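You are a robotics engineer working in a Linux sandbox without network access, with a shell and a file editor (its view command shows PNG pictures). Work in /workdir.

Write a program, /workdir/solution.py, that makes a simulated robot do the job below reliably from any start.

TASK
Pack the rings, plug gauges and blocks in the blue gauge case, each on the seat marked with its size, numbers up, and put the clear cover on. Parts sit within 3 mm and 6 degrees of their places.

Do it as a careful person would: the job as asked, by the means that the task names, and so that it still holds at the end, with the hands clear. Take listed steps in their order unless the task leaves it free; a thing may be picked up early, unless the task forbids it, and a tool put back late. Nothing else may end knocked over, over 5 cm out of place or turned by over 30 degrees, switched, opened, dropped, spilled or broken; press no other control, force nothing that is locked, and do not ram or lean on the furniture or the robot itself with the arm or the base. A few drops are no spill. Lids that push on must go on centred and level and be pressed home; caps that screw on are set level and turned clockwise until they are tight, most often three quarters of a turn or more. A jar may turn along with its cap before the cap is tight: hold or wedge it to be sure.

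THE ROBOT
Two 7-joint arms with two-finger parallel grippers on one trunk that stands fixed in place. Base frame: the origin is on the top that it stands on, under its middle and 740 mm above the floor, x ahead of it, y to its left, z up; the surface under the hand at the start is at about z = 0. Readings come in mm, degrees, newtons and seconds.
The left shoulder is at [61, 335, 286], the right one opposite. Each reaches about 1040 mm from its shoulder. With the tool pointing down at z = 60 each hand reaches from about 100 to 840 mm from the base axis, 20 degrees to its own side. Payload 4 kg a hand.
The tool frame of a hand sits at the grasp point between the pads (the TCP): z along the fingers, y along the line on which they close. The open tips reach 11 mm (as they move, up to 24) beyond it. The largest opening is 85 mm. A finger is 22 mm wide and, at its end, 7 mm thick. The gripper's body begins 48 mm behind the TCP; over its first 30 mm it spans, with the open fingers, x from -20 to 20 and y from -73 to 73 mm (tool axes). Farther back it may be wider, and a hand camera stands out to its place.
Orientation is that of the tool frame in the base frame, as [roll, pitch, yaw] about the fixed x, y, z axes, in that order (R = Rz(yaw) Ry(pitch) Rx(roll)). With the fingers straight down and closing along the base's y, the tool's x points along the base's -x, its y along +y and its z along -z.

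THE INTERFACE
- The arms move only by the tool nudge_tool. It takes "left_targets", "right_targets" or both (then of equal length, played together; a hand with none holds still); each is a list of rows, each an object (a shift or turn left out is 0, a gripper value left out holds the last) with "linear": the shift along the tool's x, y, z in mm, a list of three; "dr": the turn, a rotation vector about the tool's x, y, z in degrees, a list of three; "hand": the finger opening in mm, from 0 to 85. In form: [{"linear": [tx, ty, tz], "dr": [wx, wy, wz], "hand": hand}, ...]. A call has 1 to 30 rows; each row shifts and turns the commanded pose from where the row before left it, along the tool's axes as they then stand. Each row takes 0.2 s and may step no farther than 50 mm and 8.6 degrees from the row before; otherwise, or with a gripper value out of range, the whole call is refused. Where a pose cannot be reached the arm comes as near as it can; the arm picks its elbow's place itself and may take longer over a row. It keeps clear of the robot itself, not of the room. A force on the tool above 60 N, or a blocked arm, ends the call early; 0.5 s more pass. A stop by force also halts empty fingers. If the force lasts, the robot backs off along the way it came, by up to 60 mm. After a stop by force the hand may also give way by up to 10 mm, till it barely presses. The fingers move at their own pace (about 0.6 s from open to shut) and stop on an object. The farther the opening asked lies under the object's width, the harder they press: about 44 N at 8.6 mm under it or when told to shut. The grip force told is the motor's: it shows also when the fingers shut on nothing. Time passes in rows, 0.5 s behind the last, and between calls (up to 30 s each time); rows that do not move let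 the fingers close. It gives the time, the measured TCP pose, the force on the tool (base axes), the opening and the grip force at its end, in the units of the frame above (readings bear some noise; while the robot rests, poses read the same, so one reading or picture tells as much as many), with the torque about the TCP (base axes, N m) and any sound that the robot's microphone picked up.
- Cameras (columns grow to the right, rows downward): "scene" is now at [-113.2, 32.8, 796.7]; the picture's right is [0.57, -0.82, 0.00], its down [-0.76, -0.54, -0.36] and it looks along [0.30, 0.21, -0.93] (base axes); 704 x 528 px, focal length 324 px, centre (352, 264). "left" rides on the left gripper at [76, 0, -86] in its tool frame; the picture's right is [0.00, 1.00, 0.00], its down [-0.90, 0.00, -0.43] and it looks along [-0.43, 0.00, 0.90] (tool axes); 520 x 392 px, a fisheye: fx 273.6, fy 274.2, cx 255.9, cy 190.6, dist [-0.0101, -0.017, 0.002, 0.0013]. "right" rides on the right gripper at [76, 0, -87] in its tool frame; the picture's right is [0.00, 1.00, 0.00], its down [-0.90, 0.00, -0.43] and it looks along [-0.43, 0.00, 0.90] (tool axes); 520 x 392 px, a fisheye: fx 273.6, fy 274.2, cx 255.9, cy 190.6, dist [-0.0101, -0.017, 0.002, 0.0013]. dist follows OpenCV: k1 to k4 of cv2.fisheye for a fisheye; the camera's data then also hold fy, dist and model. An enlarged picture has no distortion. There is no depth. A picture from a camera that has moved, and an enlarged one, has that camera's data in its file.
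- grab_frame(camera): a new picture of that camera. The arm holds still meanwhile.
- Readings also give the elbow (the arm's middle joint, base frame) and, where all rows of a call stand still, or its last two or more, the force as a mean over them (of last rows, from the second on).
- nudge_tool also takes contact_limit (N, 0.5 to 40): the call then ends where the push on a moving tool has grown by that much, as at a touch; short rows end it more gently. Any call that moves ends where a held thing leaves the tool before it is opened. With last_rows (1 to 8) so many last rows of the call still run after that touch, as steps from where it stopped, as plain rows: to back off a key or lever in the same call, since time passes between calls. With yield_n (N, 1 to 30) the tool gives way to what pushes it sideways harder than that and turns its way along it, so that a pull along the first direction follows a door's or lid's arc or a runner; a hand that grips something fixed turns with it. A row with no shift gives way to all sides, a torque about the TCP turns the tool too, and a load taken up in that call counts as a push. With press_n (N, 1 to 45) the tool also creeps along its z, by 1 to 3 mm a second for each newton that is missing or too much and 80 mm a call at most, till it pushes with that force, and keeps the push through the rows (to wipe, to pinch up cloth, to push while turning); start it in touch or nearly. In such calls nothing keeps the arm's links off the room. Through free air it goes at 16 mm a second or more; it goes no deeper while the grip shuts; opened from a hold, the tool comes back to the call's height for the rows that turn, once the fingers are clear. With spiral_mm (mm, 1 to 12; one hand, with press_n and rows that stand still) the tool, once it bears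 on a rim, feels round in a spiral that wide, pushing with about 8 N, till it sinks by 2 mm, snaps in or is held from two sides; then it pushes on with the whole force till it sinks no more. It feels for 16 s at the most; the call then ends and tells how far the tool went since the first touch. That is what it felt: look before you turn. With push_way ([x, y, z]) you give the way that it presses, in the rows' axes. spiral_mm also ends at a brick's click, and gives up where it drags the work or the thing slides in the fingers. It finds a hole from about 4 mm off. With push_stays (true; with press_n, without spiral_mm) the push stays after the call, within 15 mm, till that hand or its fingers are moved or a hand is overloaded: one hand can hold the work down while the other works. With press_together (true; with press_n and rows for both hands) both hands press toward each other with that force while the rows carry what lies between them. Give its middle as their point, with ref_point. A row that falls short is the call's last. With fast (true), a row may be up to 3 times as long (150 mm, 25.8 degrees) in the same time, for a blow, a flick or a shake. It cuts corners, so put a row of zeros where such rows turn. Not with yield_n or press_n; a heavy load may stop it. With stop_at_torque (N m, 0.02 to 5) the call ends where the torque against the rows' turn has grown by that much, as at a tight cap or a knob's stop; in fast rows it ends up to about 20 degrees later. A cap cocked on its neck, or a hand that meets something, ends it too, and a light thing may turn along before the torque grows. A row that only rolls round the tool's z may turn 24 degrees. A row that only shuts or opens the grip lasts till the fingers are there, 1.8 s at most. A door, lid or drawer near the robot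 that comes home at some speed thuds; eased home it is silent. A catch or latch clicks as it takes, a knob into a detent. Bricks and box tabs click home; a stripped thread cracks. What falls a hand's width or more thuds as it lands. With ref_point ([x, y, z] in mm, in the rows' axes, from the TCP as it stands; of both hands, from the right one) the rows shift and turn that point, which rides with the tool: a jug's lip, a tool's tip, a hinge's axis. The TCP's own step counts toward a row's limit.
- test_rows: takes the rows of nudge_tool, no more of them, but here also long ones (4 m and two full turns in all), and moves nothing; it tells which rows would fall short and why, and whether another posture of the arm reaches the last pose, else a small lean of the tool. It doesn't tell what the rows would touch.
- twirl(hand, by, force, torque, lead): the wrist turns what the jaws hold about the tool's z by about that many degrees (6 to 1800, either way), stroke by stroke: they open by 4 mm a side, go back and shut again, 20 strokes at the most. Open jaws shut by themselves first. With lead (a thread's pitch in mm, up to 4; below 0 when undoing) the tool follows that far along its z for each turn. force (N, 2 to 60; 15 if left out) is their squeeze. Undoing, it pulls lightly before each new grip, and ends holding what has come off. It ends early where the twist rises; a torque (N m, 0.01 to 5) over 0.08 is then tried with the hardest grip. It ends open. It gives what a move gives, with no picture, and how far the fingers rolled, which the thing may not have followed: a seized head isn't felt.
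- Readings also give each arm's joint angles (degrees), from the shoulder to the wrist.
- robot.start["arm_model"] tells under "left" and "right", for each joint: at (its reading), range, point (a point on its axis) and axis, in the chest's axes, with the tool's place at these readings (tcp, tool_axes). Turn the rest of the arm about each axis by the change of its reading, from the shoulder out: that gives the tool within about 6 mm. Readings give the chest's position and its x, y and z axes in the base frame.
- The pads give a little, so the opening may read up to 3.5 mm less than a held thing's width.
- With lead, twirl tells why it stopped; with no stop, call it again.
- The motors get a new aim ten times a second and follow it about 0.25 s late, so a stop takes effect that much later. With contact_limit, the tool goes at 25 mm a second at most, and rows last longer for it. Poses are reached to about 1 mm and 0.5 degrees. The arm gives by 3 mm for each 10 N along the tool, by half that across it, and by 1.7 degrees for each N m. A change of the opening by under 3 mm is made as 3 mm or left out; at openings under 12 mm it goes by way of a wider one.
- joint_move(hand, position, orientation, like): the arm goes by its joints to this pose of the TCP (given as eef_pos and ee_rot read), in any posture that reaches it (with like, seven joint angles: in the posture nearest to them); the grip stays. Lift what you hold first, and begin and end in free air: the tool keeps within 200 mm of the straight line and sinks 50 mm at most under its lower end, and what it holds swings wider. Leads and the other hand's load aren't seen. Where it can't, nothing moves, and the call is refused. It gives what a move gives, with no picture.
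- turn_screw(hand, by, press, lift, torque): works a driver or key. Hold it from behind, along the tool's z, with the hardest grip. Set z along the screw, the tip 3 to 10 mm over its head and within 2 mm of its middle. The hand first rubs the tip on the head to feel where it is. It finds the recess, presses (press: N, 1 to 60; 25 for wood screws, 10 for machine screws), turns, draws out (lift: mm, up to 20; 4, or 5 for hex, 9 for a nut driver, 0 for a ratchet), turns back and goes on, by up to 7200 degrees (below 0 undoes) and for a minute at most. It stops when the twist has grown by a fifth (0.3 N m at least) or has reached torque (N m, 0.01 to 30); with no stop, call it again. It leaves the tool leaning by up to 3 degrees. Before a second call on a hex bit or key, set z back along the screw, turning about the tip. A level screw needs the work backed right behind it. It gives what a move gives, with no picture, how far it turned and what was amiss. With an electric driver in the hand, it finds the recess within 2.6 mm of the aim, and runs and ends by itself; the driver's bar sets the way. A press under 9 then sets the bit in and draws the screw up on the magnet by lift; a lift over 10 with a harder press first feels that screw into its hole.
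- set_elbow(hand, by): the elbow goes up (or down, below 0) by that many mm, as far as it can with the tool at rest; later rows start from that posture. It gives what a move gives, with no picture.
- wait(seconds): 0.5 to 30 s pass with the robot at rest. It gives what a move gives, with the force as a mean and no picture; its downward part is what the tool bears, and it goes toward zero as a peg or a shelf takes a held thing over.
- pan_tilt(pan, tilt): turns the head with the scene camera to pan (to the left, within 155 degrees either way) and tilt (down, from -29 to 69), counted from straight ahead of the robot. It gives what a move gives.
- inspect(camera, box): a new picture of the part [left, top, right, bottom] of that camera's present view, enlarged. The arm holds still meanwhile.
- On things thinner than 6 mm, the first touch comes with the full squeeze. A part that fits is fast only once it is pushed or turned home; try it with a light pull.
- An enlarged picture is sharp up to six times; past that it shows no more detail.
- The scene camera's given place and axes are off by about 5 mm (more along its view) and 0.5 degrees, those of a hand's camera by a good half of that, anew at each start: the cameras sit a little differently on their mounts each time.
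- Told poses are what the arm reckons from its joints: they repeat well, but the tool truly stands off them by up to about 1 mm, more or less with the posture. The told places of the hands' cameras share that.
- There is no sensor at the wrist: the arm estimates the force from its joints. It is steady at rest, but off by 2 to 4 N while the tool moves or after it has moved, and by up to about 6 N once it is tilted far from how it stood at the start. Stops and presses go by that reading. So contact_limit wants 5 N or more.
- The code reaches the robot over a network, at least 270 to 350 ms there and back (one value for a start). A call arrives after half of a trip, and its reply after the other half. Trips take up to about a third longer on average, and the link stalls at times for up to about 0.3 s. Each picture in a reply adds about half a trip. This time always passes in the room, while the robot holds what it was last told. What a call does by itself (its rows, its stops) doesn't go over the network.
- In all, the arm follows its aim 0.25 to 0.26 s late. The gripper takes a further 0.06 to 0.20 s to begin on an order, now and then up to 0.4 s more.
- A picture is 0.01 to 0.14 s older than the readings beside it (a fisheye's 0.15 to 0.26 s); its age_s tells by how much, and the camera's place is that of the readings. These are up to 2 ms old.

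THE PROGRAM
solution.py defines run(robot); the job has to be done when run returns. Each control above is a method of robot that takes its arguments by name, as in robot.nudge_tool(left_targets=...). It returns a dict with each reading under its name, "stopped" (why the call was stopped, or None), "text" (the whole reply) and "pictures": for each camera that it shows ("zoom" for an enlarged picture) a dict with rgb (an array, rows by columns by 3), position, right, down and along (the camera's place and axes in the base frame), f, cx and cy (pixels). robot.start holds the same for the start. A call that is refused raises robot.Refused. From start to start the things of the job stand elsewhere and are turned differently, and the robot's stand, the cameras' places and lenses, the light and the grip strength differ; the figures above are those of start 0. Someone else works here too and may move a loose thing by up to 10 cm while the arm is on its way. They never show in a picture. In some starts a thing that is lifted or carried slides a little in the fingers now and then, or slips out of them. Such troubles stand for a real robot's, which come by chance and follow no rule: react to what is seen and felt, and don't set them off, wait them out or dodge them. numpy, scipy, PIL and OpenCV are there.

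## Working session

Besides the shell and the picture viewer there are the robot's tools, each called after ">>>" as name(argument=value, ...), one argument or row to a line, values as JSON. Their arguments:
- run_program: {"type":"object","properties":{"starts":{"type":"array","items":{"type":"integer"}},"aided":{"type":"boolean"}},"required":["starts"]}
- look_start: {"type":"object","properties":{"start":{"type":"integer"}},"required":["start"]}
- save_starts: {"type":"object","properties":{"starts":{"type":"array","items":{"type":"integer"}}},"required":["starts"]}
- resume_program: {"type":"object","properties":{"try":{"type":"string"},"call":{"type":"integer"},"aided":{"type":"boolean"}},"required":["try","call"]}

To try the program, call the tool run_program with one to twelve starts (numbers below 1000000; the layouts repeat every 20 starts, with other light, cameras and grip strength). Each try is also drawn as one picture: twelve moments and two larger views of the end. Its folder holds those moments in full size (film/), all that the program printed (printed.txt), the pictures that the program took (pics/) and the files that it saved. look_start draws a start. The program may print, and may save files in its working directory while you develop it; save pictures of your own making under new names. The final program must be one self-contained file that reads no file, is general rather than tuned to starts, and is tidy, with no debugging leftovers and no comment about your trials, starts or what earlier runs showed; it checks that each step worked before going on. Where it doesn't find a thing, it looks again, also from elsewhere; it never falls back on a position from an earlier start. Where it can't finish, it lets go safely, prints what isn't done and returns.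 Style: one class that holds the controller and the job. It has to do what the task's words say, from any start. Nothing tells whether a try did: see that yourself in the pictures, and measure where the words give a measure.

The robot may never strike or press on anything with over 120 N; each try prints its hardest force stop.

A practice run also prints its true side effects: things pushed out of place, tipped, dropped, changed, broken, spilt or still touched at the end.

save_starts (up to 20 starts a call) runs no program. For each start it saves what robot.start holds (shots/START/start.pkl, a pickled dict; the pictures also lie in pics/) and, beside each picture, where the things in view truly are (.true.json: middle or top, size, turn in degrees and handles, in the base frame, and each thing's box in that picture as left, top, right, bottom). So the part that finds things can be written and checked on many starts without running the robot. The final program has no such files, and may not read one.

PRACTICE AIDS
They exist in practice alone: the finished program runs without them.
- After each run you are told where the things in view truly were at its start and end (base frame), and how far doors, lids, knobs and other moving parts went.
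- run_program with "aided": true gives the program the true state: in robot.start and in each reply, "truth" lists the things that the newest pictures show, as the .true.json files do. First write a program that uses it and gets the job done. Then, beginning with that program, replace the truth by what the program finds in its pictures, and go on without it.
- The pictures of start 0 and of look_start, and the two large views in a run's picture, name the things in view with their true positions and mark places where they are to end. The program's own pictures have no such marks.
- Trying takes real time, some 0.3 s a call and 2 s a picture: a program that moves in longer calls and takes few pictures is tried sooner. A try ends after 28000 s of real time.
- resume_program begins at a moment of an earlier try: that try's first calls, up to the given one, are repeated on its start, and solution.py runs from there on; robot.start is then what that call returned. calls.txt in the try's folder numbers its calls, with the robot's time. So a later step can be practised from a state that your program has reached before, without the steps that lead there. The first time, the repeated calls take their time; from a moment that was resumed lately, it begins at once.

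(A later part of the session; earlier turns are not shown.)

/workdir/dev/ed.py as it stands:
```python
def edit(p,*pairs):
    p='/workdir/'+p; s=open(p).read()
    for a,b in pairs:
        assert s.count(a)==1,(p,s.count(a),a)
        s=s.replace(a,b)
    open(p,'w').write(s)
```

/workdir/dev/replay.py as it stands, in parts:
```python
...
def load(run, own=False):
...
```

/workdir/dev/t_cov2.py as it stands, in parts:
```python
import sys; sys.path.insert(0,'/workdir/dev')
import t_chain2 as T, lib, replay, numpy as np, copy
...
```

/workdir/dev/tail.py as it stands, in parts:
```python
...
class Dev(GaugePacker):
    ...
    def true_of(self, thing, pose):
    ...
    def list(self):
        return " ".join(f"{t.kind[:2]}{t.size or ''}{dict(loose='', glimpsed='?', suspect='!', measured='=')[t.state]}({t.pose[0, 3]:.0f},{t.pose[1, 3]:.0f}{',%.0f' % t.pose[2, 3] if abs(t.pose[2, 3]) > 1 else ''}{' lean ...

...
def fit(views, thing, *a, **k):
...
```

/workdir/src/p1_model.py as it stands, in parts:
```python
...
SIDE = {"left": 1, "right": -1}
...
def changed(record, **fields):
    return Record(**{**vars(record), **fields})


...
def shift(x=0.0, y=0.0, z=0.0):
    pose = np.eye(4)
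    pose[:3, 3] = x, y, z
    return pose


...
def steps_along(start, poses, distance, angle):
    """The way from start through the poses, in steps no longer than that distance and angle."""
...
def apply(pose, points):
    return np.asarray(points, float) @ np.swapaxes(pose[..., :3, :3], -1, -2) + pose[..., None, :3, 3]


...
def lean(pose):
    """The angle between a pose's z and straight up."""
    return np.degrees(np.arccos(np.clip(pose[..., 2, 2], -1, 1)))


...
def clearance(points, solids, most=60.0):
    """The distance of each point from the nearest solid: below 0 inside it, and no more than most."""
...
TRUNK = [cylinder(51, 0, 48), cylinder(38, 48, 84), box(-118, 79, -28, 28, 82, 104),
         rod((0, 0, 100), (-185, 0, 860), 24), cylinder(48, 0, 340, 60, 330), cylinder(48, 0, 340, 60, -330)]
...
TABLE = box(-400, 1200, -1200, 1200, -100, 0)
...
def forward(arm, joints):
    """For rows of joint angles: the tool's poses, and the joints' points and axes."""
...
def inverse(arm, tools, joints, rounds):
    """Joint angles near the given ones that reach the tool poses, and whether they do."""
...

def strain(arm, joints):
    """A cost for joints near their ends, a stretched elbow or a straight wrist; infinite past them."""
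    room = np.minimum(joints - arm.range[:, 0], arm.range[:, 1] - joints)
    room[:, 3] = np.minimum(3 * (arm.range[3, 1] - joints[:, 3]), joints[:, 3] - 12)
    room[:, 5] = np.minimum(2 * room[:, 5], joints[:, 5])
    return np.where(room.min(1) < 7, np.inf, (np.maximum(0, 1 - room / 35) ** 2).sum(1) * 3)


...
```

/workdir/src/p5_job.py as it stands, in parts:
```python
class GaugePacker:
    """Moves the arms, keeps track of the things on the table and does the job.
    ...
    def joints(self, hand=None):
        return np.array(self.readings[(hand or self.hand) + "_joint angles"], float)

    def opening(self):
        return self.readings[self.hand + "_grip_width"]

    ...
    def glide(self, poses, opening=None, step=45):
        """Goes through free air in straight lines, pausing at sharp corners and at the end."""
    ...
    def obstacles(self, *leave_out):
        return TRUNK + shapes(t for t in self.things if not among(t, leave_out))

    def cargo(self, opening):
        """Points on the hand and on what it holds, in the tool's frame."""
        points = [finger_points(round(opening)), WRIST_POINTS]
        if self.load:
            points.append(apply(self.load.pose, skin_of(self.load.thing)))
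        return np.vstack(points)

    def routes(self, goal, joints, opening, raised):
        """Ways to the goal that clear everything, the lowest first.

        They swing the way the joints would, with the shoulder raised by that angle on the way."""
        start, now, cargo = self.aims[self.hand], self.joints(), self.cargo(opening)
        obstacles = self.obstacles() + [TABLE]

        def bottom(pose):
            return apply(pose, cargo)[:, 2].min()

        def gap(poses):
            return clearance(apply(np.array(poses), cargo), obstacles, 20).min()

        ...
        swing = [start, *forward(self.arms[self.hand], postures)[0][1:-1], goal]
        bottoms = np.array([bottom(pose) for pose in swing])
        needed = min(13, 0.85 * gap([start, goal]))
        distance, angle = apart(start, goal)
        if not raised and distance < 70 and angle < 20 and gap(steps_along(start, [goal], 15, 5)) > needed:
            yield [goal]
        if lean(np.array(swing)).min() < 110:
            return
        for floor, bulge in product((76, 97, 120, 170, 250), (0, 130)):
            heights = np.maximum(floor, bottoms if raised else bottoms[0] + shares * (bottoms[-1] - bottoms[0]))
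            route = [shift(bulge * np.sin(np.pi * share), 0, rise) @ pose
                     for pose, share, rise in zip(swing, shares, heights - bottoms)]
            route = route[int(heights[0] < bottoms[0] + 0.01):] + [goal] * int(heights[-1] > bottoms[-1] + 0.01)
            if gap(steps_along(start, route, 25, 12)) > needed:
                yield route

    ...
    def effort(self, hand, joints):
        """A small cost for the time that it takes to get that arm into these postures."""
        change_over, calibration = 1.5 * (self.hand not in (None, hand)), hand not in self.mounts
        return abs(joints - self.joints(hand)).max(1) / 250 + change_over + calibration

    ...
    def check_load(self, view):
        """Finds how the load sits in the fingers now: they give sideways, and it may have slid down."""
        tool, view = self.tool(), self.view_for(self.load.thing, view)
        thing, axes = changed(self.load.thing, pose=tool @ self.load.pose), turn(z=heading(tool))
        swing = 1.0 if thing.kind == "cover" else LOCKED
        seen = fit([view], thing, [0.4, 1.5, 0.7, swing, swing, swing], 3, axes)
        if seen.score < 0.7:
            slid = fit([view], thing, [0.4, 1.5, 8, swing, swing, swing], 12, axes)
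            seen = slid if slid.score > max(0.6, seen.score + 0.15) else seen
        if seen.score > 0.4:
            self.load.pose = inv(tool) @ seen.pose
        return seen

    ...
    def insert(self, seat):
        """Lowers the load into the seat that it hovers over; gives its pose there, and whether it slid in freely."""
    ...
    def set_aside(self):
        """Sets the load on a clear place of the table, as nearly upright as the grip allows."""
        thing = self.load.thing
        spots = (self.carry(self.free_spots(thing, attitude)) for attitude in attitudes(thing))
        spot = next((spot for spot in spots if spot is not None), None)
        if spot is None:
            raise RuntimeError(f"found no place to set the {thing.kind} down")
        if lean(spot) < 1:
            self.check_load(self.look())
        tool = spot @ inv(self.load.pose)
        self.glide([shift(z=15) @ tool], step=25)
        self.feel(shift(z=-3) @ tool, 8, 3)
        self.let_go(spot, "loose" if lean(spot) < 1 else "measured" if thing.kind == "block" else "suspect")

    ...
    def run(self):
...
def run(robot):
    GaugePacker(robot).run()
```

```bash
cd /workdir; python3 - <<'E'
import sys; sys.path.insert(0,'/workdir/dev'); from ed import edit
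edit('src/p1_model.py',
('''def strain(arm, joints):''','''def unmirrored(joints):
    """The same shape of the arm in the joint angles that posture gives: the shoulder takes each shape in two ways."""
    way = np.sign(joints[2]) * (abs(joints[2]) > 90)
    return joints - way * np.array([180, 2 * way * joints[1], 180, 0, 0, 0, 0])


def strain(arm, joints):'''))
edit('src/p5_job.py',
('start, now, cargo = self.aims[self.hand], self.joints(), self.cargo(opening)',
 'start, now, cargo = self.aims[self.hand], unmirrored(self.joints()), self.cargo(opening)'),
('return abs(joints - self.joints(hand)).max(1) / 250','return abs(joints - unmirrored(self.joints(hand))).max(1) / 250'),
('''        if seen.score < 0.7:
            slid = fit([view], thing, [0.4, 1.5, 8, swing, swing, swing], 12, axes)
''','''        if seen.score < 0.7:
            guesses = (changed(thing, pose=shift(z=-drop) @ thing.pose) for drop in (0, 12, 24))
            slid = max((fit([view], guess, [0.4, 1.5, 8, swing, swing, swing], 12, axes) for guess in guesses),
                       key=lambda t: t.score)
'''.replace('guesses','lower')),
('''        self.glide([shift(z=15) @ tool], step=25)
''','''        self.glide([shift(z=30) @ tool], step=25)
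'''))
E
python3 dev/lint.py; cat > dev/t_112.py <<'E'
import sys; sys.path.insert(0,'/workdir/dev'); from replay import *
import numpy as np,copy,types
os.chdir('/tmp'); G,r,log=load('024_start112',True); N={}; exec(SRC,N)
job=G['KLASS'](r); r.upto=300; P=G['GaugePacker']; tr=P.travel; cl=P.check_load; cnt=[0]
def twin(self):
    g=N['GaugePacker'].__new__(N['GaugePacker']); vars(g).update({k:(copy.deepcopy(v) if k in('load','things') else v) for k,v in vars(self).items()}); return g
def travel(self,goal,joints,opening=None,onward=()):
    if abs(self.joints()[2])>90 and not 117<r.i<160 and not 290<r.i:
        g=twin(self); w=max(opening or 0,self.opening())
        print(r.i,np.round(self.joints()[:3]),np.round(joints[:3]),'old',[len(list(G['islice'](P.routes(self,goal,joints,w,a),2))) for a in(0,18,32)],'new',[len(list(G['islice'](g.routes(goal,joints,w,a),2))) for a in(0,18,32)])
    return tr(self,goal,joints,opening,onward)
def check_load(self,view):
    g=twin(self); s=g.check_load(view); o=cl(self,view)
    if o.score<0.7: print('  load',r.i,o.kind,'old',round(o.score,2),self.true_of(o,o.pose),'new',round(s.score,2),s.seen,self.true_of(s,s.pose))
    return o
P.travel=travel; P.check_load=check_load
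try: job.run()
except End as e: print(e)
E
python3 dev/t_112.py 2>&1 | grep -v "^Trying"
```

```text
unused fn run
unused attrs []
36 [ -94.  -52. -130.] [25. 13. -4.] old [2, 2, 2] new [2, 2, 2]
49 [-103.  -26. -111.] [27. 53. -9.] old [2, 2, 2] new [2, 2, 2]
61 [-125.  -62. -131.] [ 5. 22. -2.] old [2, 2, 2] new [2, 2, 2]
  load 64 block old 0.66 TRUE-EST [-0.8, 0.4, 0.3] tilt 0 (est 0.1) dyaw 1.0 new 0.66 90 TRUE-EST [-0.8, 0.4, 0.3] tilt 0 (est 0.1) dyaw 1.0
  load 67 block old 0.62 TRUE-EST [-0.7, 0.8, 0.3] tilt 0 (est 0.2) dyaw 1.1 new 0.62 90 TRUE-EST [-0.7, 0.8, 0.3] tilt 0 (est 0.2) dyaw 1.1
74 [-130.  -39. -112.] [149.  33.  -0.] old [0, 0, 2] new [0, 0, 2]
87 [   9.  -56. -113.] [59. 35.  0.] old [2, 0, 0] new [2, 1, 1]
  load 90 plug old 0.47 TRUE-EST [1.1, -2.4, 0.5] tilt 0 (est 0.3) new 0.47 40 TRUE-EST [1.1, -2.4, 0.5] tilt 0 (est 0.3)
  load 93 plug old 0.5 TRUE-EST [2.1, -2.2, 0.3] tilt 0 (est 0.3) new 0.5 42 TRUE-EST [2.1, -2.2, 0.3] tilt 0 (est 0.3)
100 [ -81.  -62. -102.] [130.  27. -34.] old [0, 2, 0] new [0, 0, 0]
113 [  -9.  -32. -147.] [28. 16. -0.] old [0, 0, 0] new [0, 0, 0]
116 [  -5.  -18. -144.] [18. 16. -2.] old [0, 0, 0] new [0, 0, 0]
163 [ -10.   -3. -132.] [-47.  11.   0.] old [2, 0, 0] new [0, 2, 2]
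167 [-176.  -29.  -92.] [39. 57. -1.] old [2, 2, 2] new [2, 2, 2]
  load 171 plug old 0.22 TRUE-EST [-0.2, 0.8, -23.7] tilt 0 (est 0.3) new 0.89 63 TRUE-EST [0.0, 0.6, 0.4] tilt 0 (est 0.3)
175 [-124.  -64. -120.] [39. 57. -1.] old [2, 2, 2] new [2, 2, 2]
  load 178 plug old 0.19 TRUE-EST [-1.5, 1.8, -21.8] tilt 3 (est 0.2) new 0.75 59 TRUE-EST [-1.2, 1.3, -0.6] tilt 3 (est 0.2)
182 [-124.  -64. -120.] [39. 57. -1.] old [2, 2, 2] new [2, 2, 2]
  load 185 plug old 0.21 TRUE-EST [-2.4, 2.7, -21.6] tilt 5 (est 0.3) new 0.65 60 TRUE-EST [-2.2, 2.3, -1.3] tilt 5 (est 0.3)
190 [-126.  -62. -125.] [39. 57. -1.] old [2, 2, 2] new [2, 2, 2]
  load 193 plug old 0.21 TRUE-EST [-3.4, 2.8, -21.2] tilt 7 (est 0.3) new 0.21 26 TRUE-EST [-3.4, 2.8, -21.2] tilt 7 (est 0.3)
198 [-125.  -62. -125.] [39. 57. -1.] old [2, 2, 2] new [2, 2, 2]
  load 201 plug old 0.21 TRUE-EST [-3.4, 3.6, -20.8] tilt 8 (est 0.1) new 0.21 26 TRUE-EST [-3.4, 3.6, -20.8] tilt 8 (est 0.1)
206 [-125.  -62. -124.] [39. 57. -1.] old [2, 2, 2] new [2, 2, 2]
  load 209 plug old 0.21 TRUE-EST [-5.4, 4.1, -21.0] tilt 11 (est 0.2) new 0.21 24 TRUE-EST [-5.4, 4.1, -21.0] tilt 11 (est 0.2)
214 [-125.  -62. -124.] [39. 57. -1.] old [2, 2, 2] new [2, 2, 2]
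  load 217 plug old 0.19 TRUE-EST [-6.1, 4.6, -19.7] tilt 14 (est 0.1) new 0.19 25 TRUE-EST [-6.1, 4.6, -19.7] tilt 14 (est 0.1)
224 [-124.  -64. -123.] [47. 41.  0.] old [2, 2, 2] new [2, 2, 2]
236 [-103.  -54. -122.] [-0. 14. -1.] old [2, 2, 2] new [2, 2, 2]
249 [-126.  -36. -100.] [40. 53. -8.] old [2, 2, 0] new [2, 2, 2]
261 [-114.  -62. -128.] [72. 16.  4.] old [2, 2, 2] new [2, 2, 2]
274 [ -70.  -26. -121.] [140.  27.   2.] old [0, 0, 2] new [0, 0, 0]
287 [ -18.  -37. -141.] [25. 28.  1.] old [0, 0, 0] new [0, 0, 0]
290 [ -11.  -22. -134.] [18. 28. -1.] old [0, 0, 0] new [0, 0, 0]
end
```

```bash
cd /workdir; cat > dev/t_112b.py <<'E'
import sys; sys.path.insert(0,'/workdir/dev'); from replay import *
import numpy as np,copy,types
os.chdir('/tmp'); G,r,log=load('024_start112',True)
job=G['KLASS'](r); r.upto=300; P=G['GaugePacker']; tr=P.travel; S=[]
def travel(self,goal,joints,opening=None,onward=()):
    if not 117<r.i<160 and not 290<r.i:
        st=copy.deepcopy({k:getattr(self,k) for k in('things','load','hand','arms','aims')}); st['readings']={k:v for k,v in self.readings.items() if k!='pictures'}
        S.append((r.i,st,goal,joints,max(opening or 0,self.opening())))
    return tr(self,goal,joints,opening,onward)
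P.travel=travel
try: job.run()
except End as e: print(e)
pickle.dump(S,open('/tmp/trav112.pkl','wb'))
E
python3 dev/t_112b.py >/dev/null 2>&1; cat > dev/t_112c.py <<'E'
import sys; sys.path.insert(0,'/workdir/dev'); from replay import *
exec(SRC); np.set_printoptions(linewidth=200,suppress=True)
for i,st,goal,joints,w in pickle.load(open('/tmp/trav112.pkl','rb')):
    if i not in(113,287,274): continue
    g=GaugePacker.__new__(GaugePacker); vars(g).update(st); cargo=g.cargo(w); obs=g.obstacles()+[TABLE]
    now=unmirrored(g.joints()); print(i,np.round(now),np.round(joints),np.round(g.aims['left'][:3,3]),np.round(goal[:3,3]))
    for raised in (0,18,32):
        sh=np.linspace(0,1,9); sw=forward(g.arms['left'],now+sh[:,None]*(joints-now)-[0,raised,0,0,0,0,0])[0]
        print(' ',raised,' '.join(f"({p[0,3]:.0f},{p[1,3]:.0f},{p[2,3]:.0f} l{180-lean(p):.0f} g{min(clearance(apply(p,cargo),[s],30).min() for s in TRUNK):.0f}/{np.argmin([clearance(apply(p,cargo),[s],30).min() for s in TRUNK])})" for p in sw))
E
python3 dev/t_112c.py
```

```text
113 [171.  32.  33. 120.  10.  51.  48.] [ 28.  16.  -0. 132.   1.  62.   1.] [-102.  114.  119.] [172. 274. 157.]
  0 (-99,90,119 l30 g30/0) (-32,82,118 l29 g0/3) (29,90,120 l28 g-20/3) (80,111,123 l28 g-22/3) (121,140,128 l28 g30/0) (149,174,134 l28 g30/0) (166,209,141 l29 g30/0) (173,243,149 l29 g30/0) (172,274,157 l30 g30/0)
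  18 (-141,84,187 l15 g30/0) (-69,63,186 l13 g-3/3) (-1,61,187 l12 g-18/3) (62,74,188 l11 g-16/3) (114,100,191 l10 g30/0) (155,136,194 l10 g30/0) (183,176,197 l11 g30/0) (198,218,200 l11 g30/0) (202,258,202 l12 g30/0)
  32 (-157,81,247 l12 g30/0) (-85,55,246 l10 g-13/3) (-13,49,246 l9 g-21/3) (54,59,246 l7 g3/3) (111,84,246 l6 g30/0) (157,120,246 l5 g30/0) (190,162,246 l4 g30/0) (209,207,245 l3 g30/0) (215,251,243 l2 g30/0)
274 [110.  26.  59. 130.  -3.  60.  42.] [140.  27.   2. 113.   5.  70.   8.] [167. 215. 158.] [-104.  149.  155.]
  0 (188,208,158 l30 g30/0) (167,181,156 l31 g30/0) (140,157,154 l32 g30/0) (107,138,152 l32 g11/3) (69,124,151 l32 g-19/3) (27,118,150 l32 g-19/3) (-16,120,151 l32 g-7/3) (-61,130,152 l31 g27/3) (-104,149,155 l30 g30/0)
  18 (176,174,186 l14 g30/0) (153,148,191 l14 g30/0) (124,126,196 l14 g30/0) (89,108,202 l14 g30/0) (50,97,208 l14 g-8/3) (7,93,214 l14 g-21/3) (-38,97,221 l14 g-21/3) (-83,109,228 l13 g14/3) (-126,131,236 l13 g30/0)
  32 (169,155,215 l10 g30/0) (145,131,225 l8 g30/0) (116,111,236 l6 g30/0) (81,95,247 l4 g30/0) (42,86,258 l2 g11/3) (0,84,269 l0 g-19/3) (-44,90,280 l2 g-15/3) (-87,105,292 l4 g17/3) (-129,129,303 l5 g30/0)
287 [162.  37.  39. 123. -12.  55.  36.] [ 25.  28.   1. 113.   3.  68.   4.] [-66. 173.  87.] [286. 241. 142.]
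  0 (-59,149,88 l30 g30/0) (-19,128,91 l30 g6/2) (25,115,96 l31 g-20/3) (72,110,101 l31 g-8/3) (121,115,108 l31 g30/0) (169,131,115 l31 g30/0) (214,157,123 l31 g30/0) (254,194,132 l30 g30/0) (286,241,142 l30 g30/0)
  18 (-110,133,150 l13 g30/0) (-61,99,156 l13 g-8/3) (-5,76,164 l14 g-23/3) (55,66,172 l14 g15/3) (117,71,181 l14 g30/0) (178,90,191 l13 g30/0) (234,123,201 l13 g30/0) (280,170,212 l12 g30/0) (315,227,224 l12 g30/0)
  32 (-135,125,207 l7 g30/0) (-81,85,216 l6 g-19/3) (-19,59,225 l6 g-22/3) (48,47,235 l5 g30/0) (116,53,246 l4 g30/0) (182,75,257 l3 g30/0) (240,112,268 l1 g30/0) (288,163,280 l2 g30/0) (321,224,292 l3 g30/0)
```

```bash
cd /workdir; python3 - <<'E'
import sys; sys.path.insert(0,'/workdir/dev'); from ed import edit
edit('src/p5_job.py',
('''        for floor, bulge in product((76, 97, 120, 170, 250), (0, 130)):
            heights = np.maximum(floor, bottoms if raised else bottoms[0] + shares * (bottoms[-1] - bottoms[0]))
            route = [shift(bulge * np.sin(np.pi * share), 0, rise) @ pose
                     for pose, share, rise in zip(swing, shares, heights - bottoms)]
''','''        for floor, (ahead, aside) in product((76, 97, 120, 170, 250), ((0, 0), (130, 0), (0, 35), (0, 60))):
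            heights = np.maximum(floor, bottoms if raised else bottoms[0] + shares * (bottoms[-1] - bottoms[0]))
            route = [shift(ahead * bulge, SIDE[self.hand] * aside * min(1, 3 * bulge), rise) @ pose
                     for pose, bulge, rise in zip(swing, np.sin(np.pi * shares), heights - bottoms)]
'''),
('''        They swing the way the joints would, with the shoulder raised by that angle on the way."""''',
'''        They swing the way the joints would, with the shoulder raised by that angle on the way, and may
        bulge ahead or aside to get round the trunk."""'''))
E
cat > dev/t_112d.py <<'E'
import sys,time; sys.path.insert(0,'/workdir/dev'); from replay import *
exec(SRC); np.set_printoptions(linewidth=200,suppress=True)
for i,st,goal,joints,w in pickle.load(open('/tmp/trav112.pkl','rb')):
    g=GaugePacker.__new__(GaugePacker); vars(g).update(st); t=time.time()
    rs=[list(islice(g.routes(goal,joints,w,a),2)) for a in(0,18,32)]; t=time.time()-t
    def elbow(route):
        j=unmirrored(g.joints())[None]; m=0
        for p in steps_along(g.aims[g.hand],route,30,8):
            j,ok=inverse(g.arms[g.hand],p[None],j,4); m=max(m,j[0,3])
        return round(m)
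    if i in(74,87,100,113,116,163,274,287,290): print(i,[[elbow(r) for r in x] for x in rs],f'{t:.1f}s')
E
python3 dev/t_112d.py
```

```text
74 [[130, 130], [129, 129], [127, 127]] 0.1s
87 [[127, 127], [131, 131], [131, 131]] 0.2s
100 [[], [], []] 0.2s
113 [[], [134], [135, 135]] 0.3s
116 [[], [135, 135], [134, 134]] 0.2s
163 [[124, 125], [124, 124], [124, 124]] 0.1s
274 [[], [], [131, 131]] 0.1s
287 [[], [], []] 0.5s
290 [[], [124, 124], [122, 122]] 0.2s
```

```bash
cd /workdir; cat > dev/t_112c.py <<'E'
import sys; sys.path.insert(0,'/workdir/dev'); from replay import *
exec(SRC); np.set_printoptions(linewidth=200,suppress=True)
for i,st,goal,joints,w in pickle.load(open('/tmp/trav112.pkl','rb')):
    if i not in(100,287,274,113): continue
    g=GaugePacker.__new__(GaugePacker); vars(g).update(st); cargo=g.cargo(w); obs=g.obstacles()+[TABLE]
    now=unmirrored(g.joints()); print(i,np.round(now),np.round(joints),np.round(g.aims['left'][:3,3]),np.round(goal[:3,3]))
    sh=np.linspace(0,1,11); sw=forward(g.arms['left'],now+sh[:,None]*(joints-now))[0]
    for dy,dz in ((0,50),(35,50),(60,50),(90,50),(60,150)):
        gs=[[clearance(apply(shift(0,dy,dz)@p,cargo),[s],40).min() for s in TRUNK] for p in sw]
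        print(' ',dy,dz,' '.join(f"{min(x):.0f}/{np.argmin(x)}" for x in gs))
E
python3 dev/t_112c.py
```

```text
100 [ 99.  62.  78. 109. -26.  95.  57.] [130.  27. -34. 110.  30.  77.  15.] [172. 165. 155.] [-145.  127.  187.]
  0 50 40/0 40/0 40/0 40/0 13/3 -18/3 -21/3 -14/3 7/3 40/0 40/0
  35 50 40/0 40/0 40/0 40/0 15/3 -6/3 -19/3 12/3 40/0 40/0 40/0
  60 50 40/0 40/0 40/0 36/4 29/3 13/3 0/3 33/3 40/0 40/0 40/0
  90 50 40/0 40/0 23/4 9/4 3/4 5/4 17/4 38/4 40/0 40/0 40/0
  60 150 40/0 40/0 40/0 36/4 32/4 26/3 -3/3 24/3 40/0 40/0 40/0
113 [171.  32.  33. 120.  10.  51.  48.] [ 28.  16.  -0. 132.   1.  62.   1.] [-102.  114.  119.] [172. 274. 157.]
  0 50 40/0 2/3 -16/3 -17/3 -5/3 40/0 40/0 40/0 40/0 40/0 40/0
  35 50 40/0 34/3 18/3 -21/3 21/3 40/0 40/0 40/0 40/0 40/0 40/0
  60 50 40/0 40/0 40/0 -1/3 40/0 40/0 40/0 40/0 40/0 39/4 36/4
  90 50 40/0 40/0 40/0 28/3 40/0 29/4 24/4 22/4 24/4 29/4 36/4
  60 150 40/0 40/0 36/3 8/3 40/0 40/0 40/0 40/0 40/0 39/4 36/4
274 [110.  26.  59. 130.  -3.  60.  42.] [140.  27.   2. 113.   5.  70.   8.] [167. 215. 158.] [-104.  149.  155.]
  0 50 40/0 40/0 40/0 40/0 13/3 -16/3 -21/3 -19/3 4/3 29/3 40/0
  35 50 40/0 40/0 40/0 40/0 28/3 6/3 -14/3 -8/3 29/3 40/0 40/0
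  60 50 38/4 40/0 40/0 40/0 40/0 28/3 4/3 8/3 40/0 40/0 40/0
  90 50 20/4 17/4 16/4 19/4 24/4 32/4 28/3 33/3 40/0 40/0 40/0
  60 150 38/4 40/0 40/0 40/0 40/0 39/3 18/3 -1/3 34/3 40/0 40/0
287 [162.  37.  39. 123. -12.  55.  36.] [ 25.  28.   1. 113.   3.  68.   4.] [-66. 173.  87.] [286. 241. 142.]
  0 50 40/0 12/3 -17/3 -21/3 18/3 40/0 40/0 40/0 40/0 40/0 40/0
  35 50 40/0 38/3 -22/3 -19/3 17/3 40/0 40/0 40/0 40/0 40/0 40/0
  60 50 40/0 40/0 -5/3 2/3 23/3 40/0 40/0 40/0 40/0 40/0 40/0
  90 50 40/0 40/0 23/3 28/3 40/0 40/0 40/0 40/0 40/0 40/0 40/0
  60 150 40/0 40/0 -2/3 11/3 40/0 40/0 40/0 40/0 40/0 40/0 40/0
```

```bash
cd /workdir; python3 - <<'E'
import sys; sys.path.insert(0,'/workdir/dev'); from ed import edit
edit('src/p5_job.py',
('''        for floor, (ahead, aside) in product((76, 97, 120, 170, 250), ((0, 0), (130, 0), (0, 35), (0, 60))):
''','''        for floor, (ahead, aside) in product((76, 97, 120, 170, 250), ((0, 0), (130, 0), (0, 35), (0, 60), (0, 85))):
'''))
E
python3 dev/t_112d.py; python3 dev/lint.py
```

```text
74 [[130, 130], [129, 133], [127, 127]] 0.1s
87 [[127, 127], [131, 134], [131, 134]] 0.2s
100 [[], [], [123, 123]] 0.2s
113 [[142, 141], [139, 139], [135, 136]] 0.2s
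116 [[137, 137], [135, 136], [134, 134]] 0.1s
163 [[124, 125], [124, 124], [124, 124]] 0.0s
274 [[138, 138], [136, 136], [131, 133]] 0.1s
287 [[135, 133], [130, 124], [132, 132]] 0.4s
290 [[130, 130], [124, 127], [122, 124]] 0.1s
unused fn run
unused attrs []
```

```bash
cd /workdir; sed -i 's/^ODDS = .*/ODDS = dict(block=0.4, plug=0.35, ring=0.35, cover=0.3)/' dev/exp_drop.py; cat src/p[1-5]_*.py dev/tail.py dev/exp_drop.py > solution.py; python3 -m py_compile solution.py
```

```text
(no output)
```

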